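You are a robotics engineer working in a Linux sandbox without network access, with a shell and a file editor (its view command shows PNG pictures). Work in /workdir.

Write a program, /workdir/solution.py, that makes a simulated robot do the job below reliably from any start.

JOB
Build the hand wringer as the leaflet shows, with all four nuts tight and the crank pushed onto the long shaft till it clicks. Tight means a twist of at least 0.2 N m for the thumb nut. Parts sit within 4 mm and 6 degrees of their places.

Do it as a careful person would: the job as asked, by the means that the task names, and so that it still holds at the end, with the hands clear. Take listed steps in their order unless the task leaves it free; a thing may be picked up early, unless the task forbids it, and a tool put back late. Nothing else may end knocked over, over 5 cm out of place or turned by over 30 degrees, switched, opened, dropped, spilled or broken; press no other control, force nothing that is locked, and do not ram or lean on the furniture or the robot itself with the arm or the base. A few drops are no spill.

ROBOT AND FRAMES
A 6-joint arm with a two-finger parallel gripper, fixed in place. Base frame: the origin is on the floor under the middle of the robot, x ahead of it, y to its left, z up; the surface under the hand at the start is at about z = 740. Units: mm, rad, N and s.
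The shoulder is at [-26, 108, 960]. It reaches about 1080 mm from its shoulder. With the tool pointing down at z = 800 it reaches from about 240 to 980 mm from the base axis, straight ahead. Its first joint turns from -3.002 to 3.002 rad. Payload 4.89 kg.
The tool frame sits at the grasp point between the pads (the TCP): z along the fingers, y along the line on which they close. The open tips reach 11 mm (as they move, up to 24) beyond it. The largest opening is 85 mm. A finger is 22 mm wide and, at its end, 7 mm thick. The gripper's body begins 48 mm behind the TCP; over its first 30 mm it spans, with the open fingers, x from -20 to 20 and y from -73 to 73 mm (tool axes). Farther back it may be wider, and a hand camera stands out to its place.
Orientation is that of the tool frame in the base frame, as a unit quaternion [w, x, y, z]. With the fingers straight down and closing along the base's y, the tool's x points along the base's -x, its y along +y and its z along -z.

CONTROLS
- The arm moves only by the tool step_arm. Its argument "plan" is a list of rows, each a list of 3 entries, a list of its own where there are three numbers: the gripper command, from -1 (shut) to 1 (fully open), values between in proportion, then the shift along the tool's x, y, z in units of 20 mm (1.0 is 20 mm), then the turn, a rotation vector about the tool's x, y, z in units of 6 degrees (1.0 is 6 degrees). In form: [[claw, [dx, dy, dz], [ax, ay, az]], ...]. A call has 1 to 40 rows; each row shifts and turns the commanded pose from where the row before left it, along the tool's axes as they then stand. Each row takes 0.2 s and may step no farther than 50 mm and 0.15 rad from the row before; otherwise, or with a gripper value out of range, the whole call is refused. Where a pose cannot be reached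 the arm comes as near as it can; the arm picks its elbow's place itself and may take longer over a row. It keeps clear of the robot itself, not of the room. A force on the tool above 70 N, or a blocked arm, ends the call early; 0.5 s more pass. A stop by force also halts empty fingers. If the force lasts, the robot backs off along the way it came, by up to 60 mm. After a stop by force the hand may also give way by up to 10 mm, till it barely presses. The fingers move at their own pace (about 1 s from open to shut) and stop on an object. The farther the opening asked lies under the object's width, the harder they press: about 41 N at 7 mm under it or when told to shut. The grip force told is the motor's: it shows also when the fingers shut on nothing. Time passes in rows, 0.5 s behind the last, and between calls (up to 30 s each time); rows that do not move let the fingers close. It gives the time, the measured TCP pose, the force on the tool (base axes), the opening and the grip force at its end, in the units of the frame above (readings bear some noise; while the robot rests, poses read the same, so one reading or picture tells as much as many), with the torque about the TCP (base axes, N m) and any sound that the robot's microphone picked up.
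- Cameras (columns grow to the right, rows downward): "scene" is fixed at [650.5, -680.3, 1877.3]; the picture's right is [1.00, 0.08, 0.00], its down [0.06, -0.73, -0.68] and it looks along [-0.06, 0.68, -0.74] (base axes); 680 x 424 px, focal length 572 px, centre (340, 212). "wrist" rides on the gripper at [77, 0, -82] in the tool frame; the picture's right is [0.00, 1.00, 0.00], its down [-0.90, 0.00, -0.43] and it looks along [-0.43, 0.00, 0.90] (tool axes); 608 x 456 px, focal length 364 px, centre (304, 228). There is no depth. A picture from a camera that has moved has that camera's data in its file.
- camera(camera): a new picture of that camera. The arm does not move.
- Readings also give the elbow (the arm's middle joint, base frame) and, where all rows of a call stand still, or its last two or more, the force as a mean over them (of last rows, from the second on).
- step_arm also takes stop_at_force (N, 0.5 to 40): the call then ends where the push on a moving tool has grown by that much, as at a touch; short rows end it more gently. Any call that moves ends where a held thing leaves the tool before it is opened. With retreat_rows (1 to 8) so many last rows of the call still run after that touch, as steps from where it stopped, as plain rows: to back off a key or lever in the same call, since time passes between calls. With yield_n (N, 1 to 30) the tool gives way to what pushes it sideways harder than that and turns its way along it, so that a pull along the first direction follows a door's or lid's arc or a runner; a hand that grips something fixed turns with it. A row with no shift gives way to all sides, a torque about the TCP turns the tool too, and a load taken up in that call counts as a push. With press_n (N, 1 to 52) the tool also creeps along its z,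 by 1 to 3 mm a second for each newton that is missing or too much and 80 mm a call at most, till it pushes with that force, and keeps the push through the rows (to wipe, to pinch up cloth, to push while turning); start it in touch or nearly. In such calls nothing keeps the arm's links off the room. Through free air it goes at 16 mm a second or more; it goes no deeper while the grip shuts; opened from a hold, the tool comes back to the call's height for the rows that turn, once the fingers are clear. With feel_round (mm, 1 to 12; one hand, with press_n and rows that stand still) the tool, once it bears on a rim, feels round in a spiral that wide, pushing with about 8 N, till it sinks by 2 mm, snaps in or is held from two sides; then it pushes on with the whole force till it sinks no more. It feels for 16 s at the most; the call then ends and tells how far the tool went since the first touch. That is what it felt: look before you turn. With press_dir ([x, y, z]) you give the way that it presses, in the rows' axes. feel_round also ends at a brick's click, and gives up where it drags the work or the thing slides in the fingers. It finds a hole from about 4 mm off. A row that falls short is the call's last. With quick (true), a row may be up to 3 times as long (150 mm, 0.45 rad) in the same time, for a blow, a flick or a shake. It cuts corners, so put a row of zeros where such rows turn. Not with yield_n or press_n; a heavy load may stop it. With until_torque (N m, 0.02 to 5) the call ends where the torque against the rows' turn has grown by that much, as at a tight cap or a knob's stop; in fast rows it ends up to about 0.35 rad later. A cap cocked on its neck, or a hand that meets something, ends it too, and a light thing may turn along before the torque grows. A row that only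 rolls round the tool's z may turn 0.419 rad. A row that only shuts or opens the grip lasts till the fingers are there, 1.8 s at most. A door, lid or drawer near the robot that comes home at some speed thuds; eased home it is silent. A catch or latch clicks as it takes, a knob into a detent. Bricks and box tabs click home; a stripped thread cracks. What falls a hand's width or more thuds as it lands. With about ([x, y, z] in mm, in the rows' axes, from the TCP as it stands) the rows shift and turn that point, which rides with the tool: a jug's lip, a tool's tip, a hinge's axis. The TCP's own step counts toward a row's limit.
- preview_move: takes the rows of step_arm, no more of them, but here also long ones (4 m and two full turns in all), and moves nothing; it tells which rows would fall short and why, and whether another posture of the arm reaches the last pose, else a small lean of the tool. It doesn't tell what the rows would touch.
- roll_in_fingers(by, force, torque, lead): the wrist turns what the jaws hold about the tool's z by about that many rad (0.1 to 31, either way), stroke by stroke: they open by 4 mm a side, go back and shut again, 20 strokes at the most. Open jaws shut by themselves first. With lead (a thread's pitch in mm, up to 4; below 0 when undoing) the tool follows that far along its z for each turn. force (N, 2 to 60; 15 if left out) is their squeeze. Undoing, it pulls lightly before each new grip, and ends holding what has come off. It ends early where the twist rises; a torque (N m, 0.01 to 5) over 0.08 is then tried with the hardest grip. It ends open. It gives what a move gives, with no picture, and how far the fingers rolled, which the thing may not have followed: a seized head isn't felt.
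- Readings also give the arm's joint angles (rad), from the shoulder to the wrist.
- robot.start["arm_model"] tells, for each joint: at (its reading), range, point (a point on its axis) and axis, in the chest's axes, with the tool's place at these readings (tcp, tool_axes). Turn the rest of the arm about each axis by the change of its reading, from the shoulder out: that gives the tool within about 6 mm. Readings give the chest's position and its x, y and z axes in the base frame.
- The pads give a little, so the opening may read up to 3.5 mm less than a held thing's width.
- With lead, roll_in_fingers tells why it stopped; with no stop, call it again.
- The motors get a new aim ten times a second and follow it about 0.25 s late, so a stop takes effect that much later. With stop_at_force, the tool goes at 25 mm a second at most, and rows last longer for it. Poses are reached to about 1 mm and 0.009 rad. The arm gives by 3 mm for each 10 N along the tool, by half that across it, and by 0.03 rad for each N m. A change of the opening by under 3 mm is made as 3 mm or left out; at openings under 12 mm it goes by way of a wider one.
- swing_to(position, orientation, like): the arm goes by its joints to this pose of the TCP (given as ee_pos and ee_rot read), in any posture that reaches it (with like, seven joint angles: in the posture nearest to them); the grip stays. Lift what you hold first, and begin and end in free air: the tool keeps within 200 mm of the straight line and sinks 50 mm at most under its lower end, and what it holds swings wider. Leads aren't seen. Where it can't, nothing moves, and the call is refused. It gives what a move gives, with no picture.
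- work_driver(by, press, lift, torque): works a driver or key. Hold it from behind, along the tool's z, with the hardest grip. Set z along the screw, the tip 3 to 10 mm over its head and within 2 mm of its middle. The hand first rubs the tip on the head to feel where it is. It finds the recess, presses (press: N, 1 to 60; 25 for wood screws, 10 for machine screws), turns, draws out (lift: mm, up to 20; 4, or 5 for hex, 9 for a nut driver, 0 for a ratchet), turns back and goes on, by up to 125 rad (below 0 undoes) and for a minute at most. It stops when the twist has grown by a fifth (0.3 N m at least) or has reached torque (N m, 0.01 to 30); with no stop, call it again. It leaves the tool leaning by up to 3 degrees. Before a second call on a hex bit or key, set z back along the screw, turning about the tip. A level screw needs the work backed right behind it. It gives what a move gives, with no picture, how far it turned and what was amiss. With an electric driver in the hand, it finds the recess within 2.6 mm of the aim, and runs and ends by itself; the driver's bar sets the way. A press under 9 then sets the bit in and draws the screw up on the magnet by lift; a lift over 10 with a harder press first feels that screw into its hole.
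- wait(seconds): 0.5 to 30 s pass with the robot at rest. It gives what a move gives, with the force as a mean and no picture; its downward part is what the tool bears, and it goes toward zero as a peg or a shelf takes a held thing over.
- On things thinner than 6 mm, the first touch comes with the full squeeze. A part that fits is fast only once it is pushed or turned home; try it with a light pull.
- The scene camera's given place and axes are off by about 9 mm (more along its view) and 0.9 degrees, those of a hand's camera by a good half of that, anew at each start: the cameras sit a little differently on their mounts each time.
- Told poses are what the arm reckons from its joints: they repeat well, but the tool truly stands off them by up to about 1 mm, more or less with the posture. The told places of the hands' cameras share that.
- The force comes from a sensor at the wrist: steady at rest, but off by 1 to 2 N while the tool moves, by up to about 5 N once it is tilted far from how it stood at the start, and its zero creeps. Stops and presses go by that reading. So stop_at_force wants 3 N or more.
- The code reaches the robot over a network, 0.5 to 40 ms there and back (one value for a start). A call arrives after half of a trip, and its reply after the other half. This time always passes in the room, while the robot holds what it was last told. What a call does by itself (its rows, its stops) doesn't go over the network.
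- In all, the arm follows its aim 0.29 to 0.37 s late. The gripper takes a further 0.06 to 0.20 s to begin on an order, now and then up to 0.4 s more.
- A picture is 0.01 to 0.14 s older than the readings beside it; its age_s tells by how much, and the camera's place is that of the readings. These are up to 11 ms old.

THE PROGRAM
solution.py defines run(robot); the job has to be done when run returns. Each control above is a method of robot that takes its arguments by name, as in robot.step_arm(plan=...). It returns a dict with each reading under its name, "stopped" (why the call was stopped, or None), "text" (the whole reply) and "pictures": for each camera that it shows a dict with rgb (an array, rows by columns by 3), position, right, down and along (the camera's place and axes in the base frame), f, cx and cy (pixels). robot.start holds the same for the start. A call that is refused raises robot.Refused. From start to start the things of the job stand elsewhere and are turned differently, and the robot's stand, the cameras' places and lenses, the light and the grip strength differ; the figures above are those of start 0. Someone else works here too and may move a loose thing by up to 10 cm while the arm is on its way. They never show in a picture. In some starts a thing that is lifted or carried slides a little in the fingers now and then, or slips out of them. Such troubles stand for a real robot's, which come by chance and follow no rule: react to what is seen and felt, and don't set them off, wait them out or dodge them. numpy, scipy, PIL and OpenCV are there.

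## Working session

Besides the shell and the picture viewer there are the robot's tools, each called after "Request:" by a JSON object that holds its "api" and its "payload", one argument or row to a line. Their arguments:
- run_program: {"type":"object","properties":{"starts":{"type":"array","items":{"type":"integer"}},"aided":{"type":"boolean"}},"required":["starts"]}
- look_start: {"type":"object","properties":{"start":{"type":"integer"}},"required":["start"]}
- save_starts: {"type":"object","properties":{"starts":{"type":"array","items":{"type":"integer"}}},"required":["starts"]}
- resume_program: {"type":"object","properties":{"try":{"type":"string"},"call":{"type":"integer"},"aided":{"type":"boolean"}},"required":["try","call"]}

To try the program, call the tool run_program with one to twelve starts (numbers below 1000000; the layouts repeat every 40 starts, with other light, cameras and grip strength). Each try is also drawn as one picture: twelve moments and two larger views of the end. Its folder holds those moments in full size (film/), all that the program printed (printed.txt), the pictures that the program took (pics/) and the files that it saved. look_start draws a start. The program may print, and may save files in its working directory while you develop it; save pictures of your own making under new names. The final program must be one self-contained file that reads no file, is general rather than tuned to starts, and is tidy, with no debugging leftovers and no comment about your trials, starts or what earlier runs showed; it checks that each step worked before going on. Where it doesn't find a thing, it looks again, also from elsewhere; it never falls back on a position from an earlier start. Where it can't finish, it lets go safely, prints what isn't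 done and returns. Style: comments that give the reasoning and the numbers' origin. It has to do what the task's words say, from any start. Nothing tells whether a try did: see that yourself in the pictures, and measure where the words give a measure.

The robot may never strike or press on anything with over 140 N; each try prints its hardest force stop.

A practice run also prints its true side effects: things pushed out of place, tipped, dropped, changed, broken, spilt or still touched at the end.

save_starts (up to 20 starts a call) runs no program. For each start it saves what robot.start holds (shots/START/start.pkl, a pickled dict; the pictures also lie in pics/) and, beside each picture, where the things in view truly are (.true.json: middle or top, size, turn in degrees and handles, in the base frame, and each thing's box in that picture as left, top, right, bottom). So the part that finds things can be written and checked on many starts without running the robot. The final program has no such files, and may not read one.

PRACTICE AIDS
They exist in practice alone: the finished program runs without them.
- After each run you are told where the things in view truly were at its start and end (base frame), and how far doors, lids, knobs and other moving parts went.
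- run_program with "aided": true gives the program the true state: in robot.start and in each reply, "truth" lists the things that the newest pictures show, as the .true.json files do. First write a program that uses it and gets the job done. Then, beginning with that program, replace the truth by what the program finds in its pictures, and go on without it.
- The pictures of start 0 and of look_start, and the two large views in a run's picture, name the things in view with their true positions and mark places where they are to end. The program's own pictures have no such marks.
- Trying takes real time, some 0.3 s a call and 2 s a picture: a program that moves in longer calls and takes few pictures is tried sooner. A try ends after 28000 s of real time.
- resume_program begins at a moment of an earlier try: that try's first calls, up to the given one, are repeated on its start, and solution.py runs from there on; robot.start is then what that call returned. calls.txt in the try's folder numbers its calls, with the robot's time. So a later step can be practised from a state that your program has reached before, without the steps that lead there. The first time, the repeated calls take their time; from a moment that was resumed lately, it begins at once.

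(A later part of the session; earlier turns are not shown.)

```bash
cd /workdir && cat src/85_handle* src/90_build* src/99_run*
```

```text
# --------------------------------------------------------------------------------------------
# Taking parts and putting them down
# --------------------------------------------------------------------------------------------

# A part slides along the pads and turns between them, but hardly any other way (tool axes).
IN_FINGERS = (4, 0.5, 4, 0.01, 0.1, 0.01)


class Handler(Planner):
    def fetch(self, place):
        """Takes a part for this place; returns the pose it is to get there. A part that lies too
        far off or too cramped for the hold that its place needs is first moved to a free spot."""
        for _ in range(8):
            if not self.loose(place.kind):
                raise Trouble(f"the {place.kind} is not found")
            plan = self.plan(place)
            if plan is None:
                if not any(self.move(thing, place) for thing in self.loose(place.kind)):
                    raise Trouble(f"no hold on the {place.kind} is in reach")
            elif self.take(*plan[:3]):
                return plan[3]
        raise Trouble(f"the {place.kind} could not be taken")

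    def move(self, thing, place):
        """Brings a part to a better spot on the table. Returns False if there is no way to."""
        plan = self.plan_move(thing, place)
        if plan is not None and self.take(*plan[:3]):
            self.set_down(plan[3])
        return plan is not None

    def take(self, thing, T, hold):
        """Grips and lifts a thing. Returns False, with nothing moved, if the plan is outdated."""
        arm, thing.T = self.arm, T
        arm.opening = hold.opening
        self.go(back(T @ hold.T, STAND_OFF))
        self.review([self.picture()])
        if thing not in self.things:
            self.find_again(T[:3, 3])
            return False
        if not self.can_take(self.room(thing), thing.T, hold) and gap(T, thing.T)[0] > 1:
            return False
        grip = thing.T @ hold.T
        arm.line(back(grip, 30))
        if not arm.line(grip, step=4, stop_at_force=8):
            arm.line(back(arm.T, STAND_OFF))
            return False
        arm.set_opening(max(hold.width - 9, 0))  # the full squeeze
        arm.rest()
        # Rubber gives by 4 mm; on nothing, the fingers go on to the opening asked.
        if not max(hold.width - 6, 0.8) < arm.width < hold.width + 2.5:
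            arm.set_opening(hold.opening)
            arm.line(back(grip, STAND_OFF))
            return False
        self.held, self.hold, self.lay = thing, hold, thing.T
        self.in_hand, arm.grasp = inv(arm.T) @ thing.T, arm.width
        if not arm.line(up(grip, 35), step=7):
            raise Trouble(f"the {thing.kind} did not come up ({arm.stopped})")
        return True

    def measure(self, view):
        """Finds how the held part sits in the fingers, also where it has swung between the pads."""
        held, best = self.held, (None, 0.0)
        pads = view.tool @ shift(Z * (tip_reach(self.hold.width) - PINCH))
        for angle in rad([0, 6, -6, 13, -13, 20, -20, 28, -28]):
            T = pads @ turn(Y * angle) @ inv(pads) @ held.T
            found = fit(held.model, T, [view], (), 3.0, IN_FINGERS, inv(T) @ pads)
            best = max(best, found, key=lambda found: found[1])
            if best[1] > 0.62:
                break
        if best[1] < 0.4:
            raise Trouble(f"the {held.kind} is not seen in the fingers")
        held.T, self.in_hand = best[0], inv(view.tool) @ best[0]

    def let_go(self, spare=10):
        self.arm.set_opening(min(self.hold.width + spare, FULL_OPENING))
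        self.arm.rest(2)
        self.held, self.in_hand = None, None

    def set_down(self, spot):
        """Puts the held part on the table."""
        arm, thing = self.arm, self.held
        self.go(up(spot @ inv(self.in_hand), 35))
        self.measure(self.picture())
        tool = spot @ inv(self.in_hand)
        arm.line(up(tool, 8), step=6, stop_at_force=6)
        arm.line(up(tool, -3), step=1, stop_at_force=4)
        thing.T = spot
        self.let_go(self.hold.opening - self.hold.width)
        arm.line(back(arm.aim, 45))

    def put_aside(self):
        """Puts the held part on any free spot."""
        thing, room = self.held, self.room()
        level = copy.copy(thing)  # as it lay before it was taken
        level.T = self.lay
        hand = room.using(self.hold.opening)
        for spot in self.free_spots(room, level):
            if all(hand.clearance(up(spot @ inv(self.in_hand), h)) > 1.5 for h in (0, 35)):
                return self.set_down(spot)
        raise Trouble(f"there is no free spot for the {thing.kind}")

    def recover(self):
        """After trouble: frees the hand and finds out where the parts are."""
        arm = self.arm
        if self.held and arm.grasp:
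            try:
                self.put_aside()
            except Trouble:
                if arm.grasp:
                    raise
        spot = arm.T[:3, 3]
        if self.held:  # it has fallen
            self.things.remove(self.held)
            self.held, self.in_hand = None, None
            arm.line(up(arm.aim, 40), step=8, stop_at_force=10)
        self.find_again(spot)
# --------------------------------------------------------------------------------------------
# Building
# --------------------------------------------------------------------------------------------

TIGHT = 0.38  # N m: nearly twice what the task asks, and under the 0.5 at which the pads slip


class Slide:
    """The straight way of a held part onto its seat."""

    def __init__(self, arm, seated, axis, part):
        """seated: the tool's pose at its end. part: the part as it will sit there."""
        self.arm, self.seated, self.axis, self.part = arm, seated, axis, part

    def at(self, height):
        return up(self.seated, height, self.axis)

    @property
    def height(self):
        return (self.arm.T[:3, 3] - self.seated[:3, 3]) @ self.axis

    def wiggle(self, radius):
        """Leans on what is in the way with some 6 N and circles, so that the part can slip in."""
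        pressed, middle, poses = self.at(self.height - 2), self.part.middle, []
        circle = np.tile(ring((0, 0, 0), self.axis, radius, 8), (3, 1))
        for t, offset in zip(np.linspace(0, 1, len(circle)), circle):
            # The turn is out of step with the circle and moves the part's ends half as far.
            angle = 0.5 * radius / self.part.model.size * np.sin(4.2 * np.pi * t)
            growth = 0.4 + 0.6 * t
            poses.append(shift(middle + growth * offset) @ turn(self.axis * growth * angle)
                         @ shift(-middle) @ pressed)
        self.arm.follow(poses + [pressed] * 2)

    def work_down(self, height, beyond=0.0):
        """Lowers the part gently to a height. Returns whether it got there."""
        for radius in (1.8, 2.4, 3.5, None):
            self.arm.line(self.at(height - beyond), step=1, stop_at_force=7)
            print("   down to", round(self.height, 1), round(height), self.arm.force)
            if self.height < height + 2:
                return True
            if radius:
                self.wiggle(radius)
        return False

    def lower(self, ledges, lowest):
        """Brings the part down, slowly wherever it may catch. Returns whether it got down."""
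        for ledge in ledges + [lowest]:
            if self.height > ledge + 9:
                self.arm.line(self.at(ledge + (3 if ledge else 8)), step=5, stop_at_force=10)
            if not self.work_down(max(ledge - 4, lowest), 0 if ledge else 3):
                return False
        return True

    def click_home(self):
        """Works the crank onto its shaft and pushes, 10 N harder each time, till it clicks."""
        self.arm.heard = ""
        if not self.lower([BORE_DEPTH], BORE_DEPTH - 9):
            return False
        for _ in range(4):  # beyond 40 N the hub slides in the fingers
            self.arm.line(self.at(min(self.height, 0) - 18), step=1, stop_at_force=10)
            if "snap" in self.arm.heard or "click" in self.arm.heard:
                self.arm.line(self.at(self.height - 1.5))  # a last 5 N, so that it is fully home
                self.arm.line(self.at(self.height))
                return True
        return False


class Builder(Handler):

    # ---- putting a part in ----

    def marks_for(self, place, goal, tool):
        """What the part goes onto, and the tool's poses from which the camera sees that."""
        F = self.frame.T
        if place.kind == "pan" or place.kind in ROLLERS:  # ribs and grooves take up a millimetre
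            return [], []
        if place.kind == "crank":
            return [Thing("shaft end", F @ shift((SHAFT_END, 0, LEVEL["crank"])))], []
        if place.kind == "buffer":
            marks = [min((thing for thing in self.things if thing.kind == "upper block"),
                         key=lambda thing: gap(thing.T, goal)[0])]
            nearest = 0
        else:
            holes = carry(goal, [centre for centre, _, _ in self.held.model.holes])
            tips = [tip for tip in carry(F, grid((-STUD_X, STUD_X), (-STUD_Y, STUD_Y), [STUD_TOP]))
                    if np.linalg.norm((holes - tip)[:, :2], axis=1).min() < 3]
            along = carry(inv(tool), tips)[:, 0]
            nearest = along.max()
            marks = [Thing("stud tip", pose(F[:3, :3], tip))
                     for tip, x in zip(tips, along) if x > nearest - 5]
        # The tool stands aside along its x, which brings the nearest stud or pin out of the part's shade.
        wanted = {"top bar": 50, "buffer": 30, "nut": 35}.get(place.kind, 58)
        return marks, [tool @ shift(offset) for offset in (X * (nearest - wanted), Y * 24, -Y * 24)]

    def sight(self, place, goal):
        """Looks at the held part and its place in one picture, so that the arm's and the camera's
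        errors cancel. Returns the way in."""
        axis = self.axis_of(place)
        tool = up(goal @ inv(self.in_hand), place.above, axis)
        marks, stands = self.marks_for(place, goal, tool)
        room = self.room().using(self.arm.width, self.held.model, self.in_hand)
        self.go(next((T for T in stands if room.clearance(T) > 6), tool))
        view = self.picture()
        self.measure(view)
        hiding = [self.held] + ([self.frame] if place.kind == "buffer" else [])
        freedom = (2, 2, 2 * (place.kind == "crank"), 0, 0, 0)  # the roller has play along its axis
        fits = [(mark, *fit(mark.model, mark.T, [view], hiding, 2.0, freedom)) for mark in marks]
        offsets = [T[:3, 3] - mark.T[:3, 3] for mark, T, score in fits if score > 0.45]
        offset = np.mean(offsets, 0) if offsets else np.zeros(3)
        seated = shift(offset) @ goal @ inv(self.in_hand)
        if not self.can_put(self.room().using(self.hold.width + 8), place, seated, leeway=3.5):
            raise Trouble(f"the {place.kind} has shifted too far in the fingers")
        return Slide(self.arm, seated, axis, Thing(place.kind, goal))

    def insert(self, place, goal):
        """Puts the held part in its place."""
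        arm, thing = self.arm, self.held
        for _ in range(3):
            slide = self.sight(place, goal)
            arm.line(slide.at(place.above), step=10)
            if (slide.click_home() if place.kind == "crank"
                    else slide.lower(place.ledges, self.lowest(place, slide.seated))):
                break
            arm.line(slide.at(place.above), step=5)
        else:
            raise Trouble(f"the {place.name} does not go on")
        thing.T = self.frame.T @ place.T if place.kind == "crank" else goal  # the crank swings down
        self.let_go()
        arm.line(back(self.way_out(place, slide.seated), 10), step=12)
        if place.kind != "crank":
            self.check(place, thing, up(goal, THREAD) if place.kind == "nut" else goal)
        thing.loose, place.thing = False, thing

    def check(self, place, thing, seat):
        """Sees to it that a part has come down on its seat."""
        views = [self.picture()]
        for heading in (50, -50, None):
            T, score = fit(thing.model, seat, views, self.others(thing), 2.0, (2, 2, 5, 0.03, 0.03, 0.03))
            print("   check", np.round(twist(seat, T)[:3], 1), np.round(np.degrees(twist(seat, T)[3:]), 1), round(score, 2))
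            # The task allows 4 mm and 6 degrees, and the frame is located to about 1 mm.
            if score > FOUND and gap(seat, T)[0] < 3 and gap(seat, T)[1] < rad(4):
                return
            if heading:
                views += self.look_at(seat[:3, 3], yaw_of(self.frame.T) + rad(90 + heading), 300)
        self.things.remove(thing)
        raise Trouble(f"the {place.name} is not on its seat")

    # ---- the nuts ----

    def stroke_for(self, place):
        """(the angle, the nut's pose at its start, the hold) of the longest stroke on a nut.

        The hand turns about the stud, so it may lean as the reach demands; roll_in_fingers could
        only turn about the tool's own axis.
        """
        room, seat = self.room(place.thing).using(36), self.frame.T @ place.T
        step, best = rad(5), (0, None, None)
        for lean in LEANS[abs(LEANS) < rad(31)]:
            hold = Hold(Z * 11, Y, 24.0, lean, spare=12)
            free = [all(room.clearance(up(seat @ turn(-Z * i * step) @ hold.T, h)) > 1.5 for h in (0, 30))
                    for i in range(72)]
            for first in range(72):  # 285 degrees at most, which the wrist can turn without unwinding
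                count = next((i for i in range(58) if not free[(first + i) % 72]), 58) - 1
                if count * step > best[0]:
                    best = count * step, seat @ turn(-Z * first * step), hold
            if best[0] > rad(90):
                break
        if best[0] < rad(20):
            raise Trouble(f"the {place.name} cannot be turned")
        return best

    def screw(self, place, angle, firmly):
        """Turns a nut on by an angle, stroke by stroke. Returns the angle after which it was
        tight, or None."""
        arm, start, tight = self.arm, place.turned, False
        span, seat, hold = self.stroke_for(place)
        # The stop by torque comes late in fast rows, and counts from the call's start; so a firm
        # stroke is slow, and one call long.
        step = 0.05 if firmly else 0.13
        span = min(span, Arm.MAX_ROWS * step - 0.1)

        def tool(yaw, turned):  # the buffers give by about a millimetre
            return up(seat @ turn(-Z * yaw) @ hold.T, max(THREAD - PITCH * turned / (2 * np.pi), -1))

        arm.opening = hold.opening
        self.go(up(tool(0, start), 25))
        if not arm.line(tool(0, start), step=4, stop_at_force=8):
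            arm.line(up(tool(0, start), 25))
            raise Trouble(f"the fingers do not get onto the {place.name}")
        strokes = int(np.ceil(angle / span))
        yaws = np.linspace(0, angle / strokes, int(angle / strokes / step) + 2)
        for stroke in range(strokes):
            if stroke:
                arm.follow([tool(yaw, place.turned) for yaw in spaced(yaws[-1:], [0], 0.13)[:, 0]]
                           + [tool(0, place.turned)] * 2)
            arm.set_opening(0 if firmly else hold.width - 3)
            before, idle = arm.T, arm.torque[2]
            arm.follow([tool(yaw, place.turned + yaw) for yaw in yaws[1:]], until_torque=TIGHT)
            turned = -rotvec(arm.T @ inv(before))[2]
            place.turned += turned if turned > -0.2 else turned + 2 * np.pi
            # Weak pads may slip before the stop; the twist that they keep up then counts.
            tight = "torque" in (arm.stopped or "") or arm.torque[2] - idle > TIGHT - 0.06
            gripped = abs(arm.width - hold.width) < 3
            arm.set_opening(hold.opening)
            arm.rest(1)
            if tight or not gripped:
                break
        arm.line(up(arm.aim, 30))
        if not gripped:
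            raise Trouble(f"the {place.name} is not felt between the fingers")
        return place.turned - start if tight else None

    def tighten(self, nuts):
        """Goes round crosswise, half a turn at a time, until no nut gives any more: each one that
        is tightened presses the buffer together and so eases its neighbour."""
        for _ in range(12):
            angles = [self.screw(place, np.pi, firmly=True) for place in nuts]
            print("   round", [a and round(np.degrees(a)) for a in angles], [round(p.turned / 2 / np.pi, 2) for p in nuts])
            if all(angle is not None and angle < rad(25) for angle in angles):
                return
        raise Trouble("the nuts do not get tight")

    # ---- the crank ----

    def find_crank(self, place):
        """Looks at the crank on its shaft; returns its angle from hanging straight down."""
        F, crank, views = self.frame.T, place.thing, []
        seat = F @ place.T
        for heading in (160, 110, 210):
            views += self.look_at(carry(seat, X * 30), yaw_of(F) + rad(heading), 300)
            T, score = max((fit(crank.model, seat @ turn(X * angle), views, self.others(crank), 4.0,
                                (3, 2, 2, 0.2, 0.02, 0.02)) for angle in rad(np.arange(0, 360, 12))),
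                           key=lambda found: found[1])
            print("   crank", np.round(twist(seat, T)[:3], 1), np.round(np.degrees(rotvec(inv(seat) @ T)), 1), round(score, 2))
            if score > FOUND and gap(seat, T)[0] < 5:
                crank.T = T
                return rotvec(inv(seat) @ T)[0]
        raise Trouble("the crank is not seen on its shaft")

    def hang_crank(self, place):
        """The leaflet shows the crank hanging down, but friction stops its swing some degrees
        short. The half-open fingers lead its handle the rest of the way."""
        arm, angle = self.arm, self.find_crank(place)
        if abs(angle) < rad(3):
            return
        room = self.room(place.thing).using(45)
        handle = [carry(self.frame.T @ place.T @ turn(X * a), (HUB_LENGTH + 40, 0, -CRANK_THROW))
                  for a in spaced([angle], [0], 0.06)[:, 0]]
        for lean, side in itertools.product(LEANS[:7], (-1, 1)):
            hold = pose(self.frame.T[:3, :3], (0, 0, 0)) @ Hold(np.zeros(3), side * Y, 21, lean, -20).T
            way = [shift(point) @ hold for point in handle]
            if all(room.clearance(T) > 2 for T in way + [back(way[0], 50), back(way[-1], 50)]):
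                arm.opening = 45
                self.go(back(way[0], 50))
                if arm.line(way[0], step=5, stop_at_force=6):
                    arm.set_opening(26)
                    arm.follow(way + way[-1:] * 2, stop_at_force=10)
                    arm.set_opening(21.5)
                    arm.set_opening(45)
                arm.line(back(arm.aim, 50))
                self.find_crank(place)
                return

    # ---- the whole job ----

    def persist(self, step, *arguments):
        """Does a step; after trouble it looks round and tries again."""
        for attempt in range(1, 6):
            try:
                return step(*arguments)
            except Trouble as trouble:
                print(f"Trouble: {trouble}.")
                if attempt == 5:
                    raise
                self.recover()

    def fill(self, place):
        for thing, its_place in list(self.stranded()):
            if thing in self.things:
                self.move(thing, its_place)
        self.insert(place, self.fetch(place))

    def build(self):
        self.survey()
        nuts = [place for place in self.places if place.kind == "nut"]
        for place in self.places:
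            self.persist(self.fill, place)
            if place in nuts:  # 5 of the 5.6 turns that bring it down onto the bar
                self.persist(lambda: self.screw(place, 10 * np.pi + 0.1 - place.turned, firmly=False))
            if place is nuts[-1]:
                self.persist(self.tighten, nuts)
                self.tight = True
        self.persist(self.hang_crank, self.places[-1])
def run(robot):
    builder = Builder(robot)
    try:
        builder.build()
    except (Trouble, robot.Refused) as trouble:
        print(f"Giving up: {trouble}.")
```

```bash
cd /workdir && cat dev/run_dev.py dev/full.py dev/surv.py dev/lib.py dev/inhand.py dev/replay.py dev/t18.py; ls runs | tail -30
```

```text
import pickle,time,os
LOG=open('log.txt','w')
def log(*a,**k):
    print(*a,file=LOG,flush=True,**k)
np.set_printoptions(precision=2,suppress=True,linewidth=170)
class Spy:
    def __init__(s,r): s.r=r; s.start=r.start; s.Refused=r.Refused; s.n=0; s.pics=0; SPY.append(s)
    def __getattr__(s,name):
        f=getattr(s.r,name)
        def g(**k):
            o=f(**k); s.n+=1
            if name=='camera': s.pics+=1; log(f'#{s.n} camera {s.pics}'); return o
            kk={a:b for a,b in k.items() if a!='plan'}
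            extra=[l for l in o['text'].split('\n') if not l.startswith(('clock','ee_','contact_force','torque:','grip_width','finger_force','joint','elbow','chest','mean force'))]
            extra=' | '.join(extra).replace('the force on the tool changed by as much as was asked; the commanded pose now lies on the row\'s line, as far along as the tool got','F')
            log(f'#{s.n} t{o["clock"]:.0f}',name[:4],len(k.get('plan',[])),kk or '',np.round(o['ee_pos'],1),'F',np.round(o.get('mean force') or o['contact_force'],1),'M',np.round(o['torque'],2),'w',o['grip_width'],o['finger_force'],extra,end=' ' if name=='step_arm' else '\n')
            return o
        return g
_print=print
def print(*a,**k):
    if 'file' in k: return _print(*a,**k)
    log(*a)
    if not str(a[0]).startswith(' '): _print(f'[{SPY[0].n if SPY else 0}]',*a)
SPY=[]
def overlay(view,things,sc=1.5):
    im=cv2.resize(view.rgb,None,fx=sc,fy=sc,interpolation=cv2.INTER_CUBIC)
    for model,T,others in things:
        c=Contour(model,T,view,others,0.3)
        if len(c.place):
            for p,q in zip(c.pixels,c.pull(T,0.25)[1]):
                cv2.circle(im,tuple(np.round(((p+0.5)*sc-0.5)*16).astype(int)),12,(0,255,255) if q>0.4 else (255,0,255),-1,cv2.LINE_AA,4)
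    return im
_fit=fit; _picture=Bench.picture; SHOT={}; FITS={}
def fit(model,T,views,others=(),*a,**k):
    T2,sc=_fit(model,T,views,others,*a,**k)
    if len(views)==1 and id(views[0]) in SHOT:
        n=SHOT[id(views[0])]; name=[kk for kk,m in MODELS.items() if m is model]
        FITS.setdefault(n,[]).append((model,T2,[copy.copy(o) for o in others]))
        log('      fit',n,name,round(sc,2),'d',np.round(views[0].tool[:3,:3].T@(T2[:3,3]-T[:3,3]),2),np.round(np.degrees(views[0].tool[:3,:3].T@rotvec(T2@inv(T))),2))
        cv2.imwrite(f'fit{n:03d}.jpg',overlay(views[0],FITS[n])[...,::-1])
    return T2,sc
KEEP=[]
def picture(self):
    v=_picture(self); SHOT[id(v)]=self.robot.pics; KEEP.append(v)
    pickle.dump(dict(rgb=v.rgb,told=v.told,tool=v.tool,opening=v.opening,focal=v.focal,centre=v.centre,error=v.mount.error),open(f'v{self.robot.pics:03d}.pkl','wb'))
    return v
Bench.picture=picture
def save_state(b,name):
    places=b.places
    th=[(t.kind,t.T,t.loose) for t in b.things]
    pickle.dump(dict(n=b.robot.n,things=th,error=b.mount.error,table=b.table,hull=b.table_top.points,lens=b.lens,K=b.arm.kinematics.__dict__,aim=b.arm.aim,opening=b.arm.opening,
       turned=[p.turned for p in places],places=[b.things.index(p.thing) if p.thing in b.things else None for p in places]),open(name,'wb'))
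    log('STATE',name,'after call',b.robot.n)
def load_state(robot,path):
    d=pickle.load(open(path,'rb')); b=Builder.__new__(Builder); b.robot=robot
    a=Arm.__new__(Arm); a.robot=robot; a.kinematics=Kinematics.__new__(Kinematics); a.kinematics.__dict__.update(d['K']); a.read(robot.start); a.aim=d["aim"]; a.doubt=np.diag(Arm.NOISE**2)/6; a.opening=d['opening']; a.grasp=None; a.heard=''; b.arm=a
    b.mount=Mount(); b.mount.error=d['error']; b.table=d['table']; b.table_top=ConvexHull(d['hull']); b.lens=d['lens']; b.floor=None; b.held=b.in_hand=None
    b.things=[]
    for k,T,l in d['things']:
        t=Thing(k,T); t.loose=l; b.things.append(t)
    b.frame=[t for t in b.things if t.kind=='frame'][0]; places=leaflet_order()
    for p,i in zip(places,d['places']): p.thing=None if i is None else b.things[i]
    for p,t in zip(places,d.get('turned',[])): p.turned=t
    b.places=places; robot.n=d['n']; return b
_read=Arm.read; _follow=Arm.follow
def follow(self,poses,**k):
    r=_follow(self,poses,**k); log('err',np.round(self.T[:3,3]-self.aim[:3,3],1),np.round(np.degrees(rotvec(self.T@inv(self.aim))),1)); return r
Arm.follow=follow

_fill=Builder.fill; _tighten=Builder.tighten
def fill(self,place):
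    i=self.places.index(place)
    if not os.path.exists(f'state{i}.pkl'): save_state(self,f'state{i}.pkl')
    log('=====',place.name); return _fill(self,place)
def tighten(self,nuts):
    save_state(self,'state_tighten.pkl'); return _tighten(self,nuts)
Builder.fill=fill; Builder.tighten=tighten
_take=Builder.take
def take(self,thing,T,hold):
    log('  TAKE',thing.kind,np.round((inv(self.frame.T)@T)[:3,3]),'lean',round(np.degrees(hold.lean)),'across',hold.across,'cost',round(hold.cost,2))
    r=_take(self,thing,T,hold)
    if not r: print('take failed',thing.kind)
    return r
Builder.take=take
_set_down=Builder.set_down
def set_down(self,spot):
    print('set down',self.held.kind,np.round((inv(self.frame.T)@spot)[:2,3])); return _set_down(self,spot)
Builder.set_down=set_down
_run=run
def run(robot):
    import traceback
    t=time.process_time()
    try: _run(Spy(robot))
    except Exception: _print(traceback.format_exc()[-900:])
    _print('calls',SPY[0].n,'pics',SPY[0].pics,'cpu',round(time.process_time()-t))
def run(robot):
    b=Builder(Spy(robot)); b.survey(); save_state(b,'state0.pkl'); _print('missing',b.missing(),'pics',SPY[0].pics)
import glob,pickle,sys,time,json
sys.path.insert(0,'/workdir/dev')
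for f in sorted(glob.glob('/workdir/src/*.py')):
    exec(compile(open(f).read(),f,'exec'))
from mont import mont
np.set_printoptions(precision=2,suppress=True,linewidth=170)
SURVEYS=[0,3,4,6,12,13,16,26,29,30,34,37]
def load_survey(s):
    d=pickle.load(open(f'/workdir/runs/010_start{s}/survey.pkl','rb'))
    mount=Mount(); vs=[]
    for v in d['views']:
        T=v['told']
        pic=dict(rgb=v['rgb'],right=T[:3,0],down=T[:3,1],along=T[:3,2],position=T[:3,3],f=None,cx=304,cy=228)
        st=pickle.load(open(f'/workdir/shots/{s}/start.pkl','rb')) if not vs else st
        w=st['pictures']['wrist']; pic.update(f=w['f'],cx=w['cx'],cy=w['cy'])
        vs.append(View(pic,mount,v['tool'],v['opening']))
    return d['F'],vs,mount,st
def truth(s):
    out={}
    for c in ('scene','wrist'):
        j=json.load(open(f'/workdir/shots/{s}/pics/000_{c}.true.json'))
        yield j
NAMES={'lower bearing block':'lower block','middle bearing block':'middle block','upper bearing block':'upper block','rubber buffer':'buffer','thumb nut':'nut','drip pan':'pan','wringer crank':'crank'}
def true_things(s):
    out=[]
    for j in truth(s):
        for t in j['things']:
            k=NAMES.get(t['name'],t['name'])
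            if any(o[0]==k and np.linalg.norm(o[1]-t['centre'])<5 for o in out): continue
            out.append((k,np.array(t['centre']),t['yaw']))
    return out
def true_pose(k,c,yaw):
    if k in BLOCKS: return flat(c[0],c[1],740,rad(yaw+90))
    if k in ROLLERS: return flat(c[0],c[1],768,rad(yaw+90))
    return flat(c[0],c[1],740,rad(yaw))
def scatter(groups,pairs,out,lim):
    cols=[(255,0,0),(0,160,0),(0,0,255),(200,140,0),(200,0,200),(0,170,170),(0,0,0),(130,130,130),(120,60,0),(255,120,120)]
    ims=[]
    for a,b in pairs:
        im=np.full((600,600,3),255,np.uint8)
        f=lambda x,y:(int((x-lim[a][0])/(lim[a][1]-lim[a][0])*600),int(600-(y-lim[b][0])/(lim[b][1]-lim[b][0])*600))
        for g in np.arange(-3,3.1,0.5):
            cv2.line(im,f(g,-9),f(g,9),(225,225,225) if g else (150,150,150)); cv2.line(im,f(-9,g),f(9,g),(225,225,225) if g else (150,150,150))
            cv2.putText(im,str(g),(f(g,0)[0],595),0,0.4,(0,0,0)); cv2.putText(im,str(g),(2,f(0,g)[1]),0,0.4,(0,0,0))
        for i,(k,r) in enumerate(groups.items()):
            cv2.putText(im,k,(470,15+14*i),0,0.45,cols[i%10])
            for p in r: cv2.circle(im,f(p[a],p[b]),2,cols[i%10],-1)
        ims.append(im)
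    mont(ims,out,len(ims))
def overlay(view,things,sc=2,others=()):
    im=cv2.resize(view.rgb,None,fx=sc,fy=sc,interpolation=cv2.INTER_CUBIC)
    for th in things:
        c=Contour(th.model,th.T,view,[o for o in others if o is not th],0.3)
        if len(c.place):
            sure=c.pull(th.T,0.25)[1]
            for p,q in zip(c.pixels,sure):
                cv2.circle(im,tuple(np.round(((p+0.5)*sc-0.5)*16).astype(int)),12,(0,255,255) if q>0.4 else (255,0,255),-1,cv2.LINE_AA,4)
    return im
def closeups():
    x,S=pickle.load(open('/workdir/dev/ba0.pkl','rb')); m=Mount(); m.error=shift(x[:3])@turn(x[3:6])
    nominal=None; vs=[]
    for p in S:
        v=View(p,m); v.tool=v.told@inv(NOMINAL); v.opening=85; vs.append(v)
    return vs,m
_st=pickle.load(open('/workdir/shots/5/start.pkl','rb')); _w,_x,_y,_z=_st['ee_rot']
NOMINAL=inv(pose(Rotation.from_quat([_x,_y,_z,_w]).as_matrix(),_st['ee_pos']))@View(_st['pictures']['wrist']).told
def load_view(run,n):
    d=pickle.load(open(f'/workdir/runs/{run}/v{n:03d}.pkl','rb')); T=d['told']; m=Mount(); m.error=d['error']
    pic=dict(rgb=d['rgb'],right=T[:3,0],down=T[:3,1],along=T[:3,2],position=T[:3,3],f=d['focal'],cx=d['centre'][0]+.5,cy=d['centre'][1]+.5)
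    return View(pic,m,d['tool'],d['opening'])
def load_things(run,n):
    d=pickle.load(open(f'/workdir/runs/{run}/state{n}.pkl','rb')); return [Thing(k,T) for k,T,l in d['things']]
import re,sys,glob,collections
out=collections.defaultdict(list)
for f in sorted(sum([glob.glob(f'/workdir/runs/{a}*/log.txt') for a in sys.argv[1:]],[])):
    L=open(f).read().split('\n'); kind=None; first=False; s=f.split('start')[1].split('/')[0]
    for i,l in enumerate(L):
        m=re.match(r'  TAKE ([a-z ]+) \[.*lean (-?\d+)',l)
        if m: kind=m[1]; cams=0; lean=m[2]
        if 'camera' in l and kind:
            cams+=1
            if cams==2:
                m=re.match(r".*\['(.*)'\] ([\d.]+) d \[(.*?)\] \[(.*?)\]",L[i+1])
                if m and m[1]==kind:
                    d=[float(x) for x in m[3].split()]; r=[float(x) for x in m[4].split()]
                    out[kind].append(f's{s}:{d[0]:.1f},{d[1]:.1f},{d[2]:.1f}/{r[1]:.0f}°')
for k,v in out.items(): print(k,' '.join(v))
from lib import *
import re
def inhand(pattern):
    for f in sorted(glob.glob(f'/workdir/runs/{pattern}*/log.txt')):
        run=f.split('/')[-2]; L=open(f).read().split('\n'); kind=None
        for i,l in enumerate(L):
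            m=re.match(r'  TAKE ([a-z ]+) \[.*lean (-?\d+) across \[(.*)\] cost ([\d.]+)',l)
            if m: kind=m[1]; cams=0; lean=int(m[2]); ac=np.array([float(x) for x in m[3].split()]); cost=float(m[4])
            m=re.search(r'camera (\d+)',l)
            if m and kind:
                cams+=1
                if cams==2 and f"['{kind}']" in L[i+1]:
                    hs=[h for _,h in HOLDS[kind] if round(np.degrees(h.lean))==lean and np.allclose(h.across,ac) and abs(h.cost-cost)<0.006]
                    v=load_view(run,int(m[1]))
                    if v.opening<hs[0].width+3: yield run,kind,v,hs
from replay import *
data=[d for d in inhand('022') if d[1]=='buffer']
def tryit(m,name):
    ds=[];ss=[]
    for run,k,v,hs in data:
        T0=v.tool@inv(hs[0].T); T,s=fit(m,T0,[v],(),3.0,IN_FINGERS,hs[0].T); ds.append(v.tool[:3,:3].T@(T[:3,3]-T0[:3,3])); ss.append(s)
    print(name,np.mean(ds,0),np.std(ds,0),round(np.mean(ss),3))
for r,bev,hr,h in [(11,0,4.3,20),(11,0,4.0,20),(10.8,0,4.3,20),(10.7,0,4.3,20),(10.7,0,4.1,20),(11,0.6,4.3,20),(11,1,4.3,20),(10.8,0,4.3,19.5),(11,0,4.5,20),(10.7,0,4.5,20)]:
    prof=[(0,r),(h,r)] if not bev else [(0,r-bev),(bev,r),(h-bev,r),(h,r-bev)]
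    tryit(Model([lathe((0,0,0),Z,prof,'red')],[((0,0,h),Z,hr),((0,0,0),-Z,hr)]),(r,bev,hr,h))
print()
for run,k,v,hs in inhand('022'):
    if k not in ('pan','drive roller','top bar'): continue
    for h in hs:
        T0=v.tool@inv(h.T); m=MODELS[k]; o=[]
        for reach,fr in ((1.5,(1,0.5,1,0.01,0.015,0.01)),(3,IN_FINGERS)):
            T,s=fit(m,T0,[v],(),reach,fr,h.T); o.append(f'{v.tool[:3,:3].T@(T[:3,3]-T0[:3,3])} {np.degrees(v.tool[:3,:3].T@rotvec(T@inv(T0)))} {s:.2f}')
        if s>0.5: print(run,k,*o,sep=' | ')
007_start5
008_start5
009_start15
010_start0
010_start12
010_start13
010_start16
010_start26
010_start29
010_start3
010_start30
010_start34
010_start37
010_start4
010_start6
011_start4
012_start4
013_start4
014_start4
015_start4
016_start4
017_start4
018_start4
019_start4
020_start4
021_start4
022_start1
022_start2
022_start3
022_start7
```

View /workdir/start0/pics/000_scene.png

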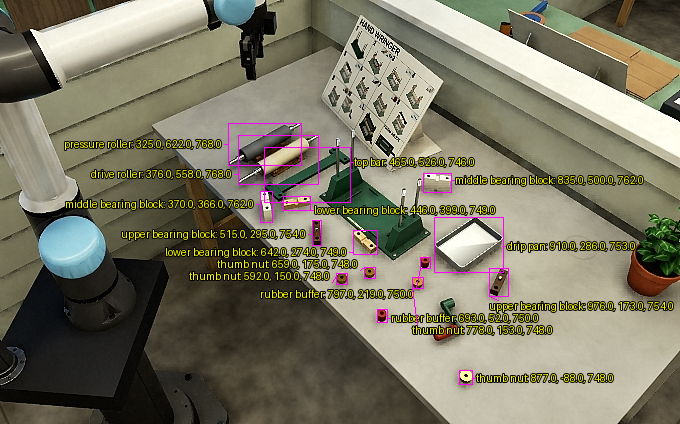

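```bash
cd /workdir && ls runs/022_start2 | head -80 | tr '\n' ' '; echo; cat runs/022_start2/printed.txt; grep -n "left the tool" -B6 -A6 runs/022_start2/log.txt | cut -c1-260
```

```text
calls.txt film film.png fit009.jpg fit010.jpg fit011.jpg fit012.jpg fit013.jpg fit014.jpg fit015.jpg fit016.jpg fit017.jpg fit018.jpg fit019.jpg fit020.jpg fit021.jpg fit022.jpg fit023.jpg fit024.jpg fit025.jpg fit026.jpg fit029.jpg fit030.jpg fit031.jpg fit032.jpg fit033.jpg fit034.jpg fit035.jpg fit036.jpg fit037.jpg fit039.jpg fit040.jpg fit041.jpg fit043.jpg fit044.jpg fit045.jpg fit046.jpg fit047.jpg fit048.jpg fit049.jpg fit050.jpg fit051.jpg fit052.jpg fit053.jpg fit054.jpg fit055.jpg fit056.jpg fit057.jpg fit058.jpg fit059.jpg fit060.jpg fit061.jpg fit062.jpg fit063.jpg fit064.jpg fit065.jpg fit067.jpg fit068.jpg fit069.jpg log.txt pics printed.txt solution.py state0.pkl state1.pkl state10.pkl state11.pkl state12.pkl state13.pkl state14.pkl state15.pkl state16.pkl state2.pkl state3.pkl state4.pkl state5.pkl state6.pkl state7.pkl state8.pkl state9.pkl 
[59] Trouble: the part has left the fingers.
[118] Trouble: the middle block is not found.
[214] Trouble: the part has left the fingers.
calls 756 pics 69 cpu 50
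84-      fit 15 ['buffer'] 0.83 d [-0.14  0.24 -0.  ] [-0.01  0.06 12.66]
85-      fit 15 ['nut'] 0.8 d [-0.22  0.   -0.  ] [-0.    0.    0.18]
86-#55 t137 step 6  [550.5 351.5 797.9] F [-0.3 -0.  -0.5] M [ 0.   -0.07  0.01] w 27.4 0.0  err [0.3 0.5 0.2] [-0.2  0.2 -0. ]
87-#56 t140 step 10 {'stop_at_force': 8} [551.2 351.8 767.6] F [-0.   0.2  0.3] M [-0.04 -0.02  0.03] w 27.4 0.0  err [0.9 0.7 0. ] [-0.2  0.2 -0. ]
88-#57 t141 step 1  [551.2 351.8 767.7] F [-0.1  0.3  0.5] M [-0.03  0.01  0.01] w 20.2 31.4  err [0.7 0.6 0.1] [-0.2  0.2 -0. ]
89-#58 t142 step 3  [551.2 351.8 767.7] F [-0.1  0.3  0.6] M [-0.06  0.    0.02] w 20.2 31.1  err [0.6 0.5 0.1] [-0.2  0.2 -0. ]
90:#59 t144 step 7  [551.  351.3 802.3] F [-0.4 -0.2 -0.6] M [-0.01 -0.05 -0.02] w 11.2 0.1 stopped in row 7: the held thing left the tool; the commanded pose is now the measured one Trouble: the part has left the fingers.
91-#60 t147 step 7 {'stop_at_force': 10} [550.7 351.4 842.6] F [-0.6  0.2 -0.7] M [-0.05 -0.06 -0.01] w 11.2 0.0  err [-0.1  0.   0.1] [0. 0. 0.]
92-#61 t151 step 16  [ 521.4  330.3 1011.6] F [-0.8 -0.4 -0.2] M [ 0.03 -0.1   0.01] w 85.3 0.0  err [ 0.3  0.2 -0.4] [-0.  -0.2 -0.2]
93-#62 camera 16
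94-      fit 16 ['middle block'] 0.8 d [0.09 0.34 0.02] [ 0.01 -0.   -0.08]
95-      fit 16 ['upper block'] 0.82 d [0.06 0.11 0.01] [-0.02  0.    0.13]
96-      fit 16 ['upper block'] 0.82 d [-0.06 -0.08 -0.01] [ 0.05 -0.   -0.25]
--
356-      fit 43 ['nut'] 0.81 d [-0.23  0.1   0.  ] [-0.02  0.01 -4.18]
357-#209 t501 step 5  [481.6 226.9 796.5] F [-0.2  0.5  0.7] M [-0.09 -0.06  0.  ] w 38.5 0.1  err [ 0.5 -0.1 -0.3] [ 0.1 -0.1 -0. ]
358-#210 t504 step 10 {'stop_at_force': 8} [481.9 226.9 767. ] F [-0.4  0.2  0.3] M [-0.05 -0.09  0.  ] w 38.5 0.1  err [ 0.7 -0.1  0. ] [ 0.1 -0.1 -0. ]
359-#211 t506 step 1  [481.9 226.9 767.1] F [-0.5  0.2  0.5] M [-0.06 -0.06  0.01] w 18.4 21.4  err [ 0.6 -0.1  0.1] [ 0.1 -0.  -0. ]
360-#212 t507 step 3  [481.9 226.9 767.1] F [-0.4  0.2  0.4] M [-0.02 -0.05  0.01] w 18.4 21.7  err [ 0.5 -0.1  0.1] [ 0.1 -0.  -0. ]
361-#213 t510 step 8  [481.6 226.7 801.5] F [-0.2 -0.1 -0.3] M [ 0.   -0.01 -0.02] w 18.4 21.9  err [ 0.6 -0.3 -0.4] [ 0.1 -0.1 -0. ]
362:#214 t512 step 32  [481.2 226.7 949.8] F [-0.4 -0.2 -0.3] M [ 0.   -0.04 -0.02] w 12.2 0.1 heard: thud | stopped in row 7: the held thing left the tool; the commanded pose is now the measured one Trouble: the part has left the fingers.
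363-#215 t515 step 7 {'stop_at_force': 10} [480.9 226.5 989.5] F [-0.6  0.1 -0.2] M [-0.02 -0.09 -0.03] w 12.2 0.0  err [-0.1 -0.  -0.1] [-0.  0. -0.]
364-#216 t517 step 8  [ 449.1  209.4 1012.8] F [-0.6  0.1  0.3] M [-0.06 -0.05  0.01] w 85.3 0.1  err [0.3 0.2 0.3] [-0.  -0.   0.1]
365-#217 camera 44
366-      fit 44 ['buffer'] 0.82 d [-0.39 -0.2  -0.07] [  3.6   -0.02 -19.34]
367-      fit 44 ['nut'] 0.81 d [0.22 0.13 0.04] [  1.95  -0.01 -10.45]
368-      fit 44 ['nut'] 0.81 d [ 0.53 -0.3   0.1 ] [-2.34  0.01 12.57]
```

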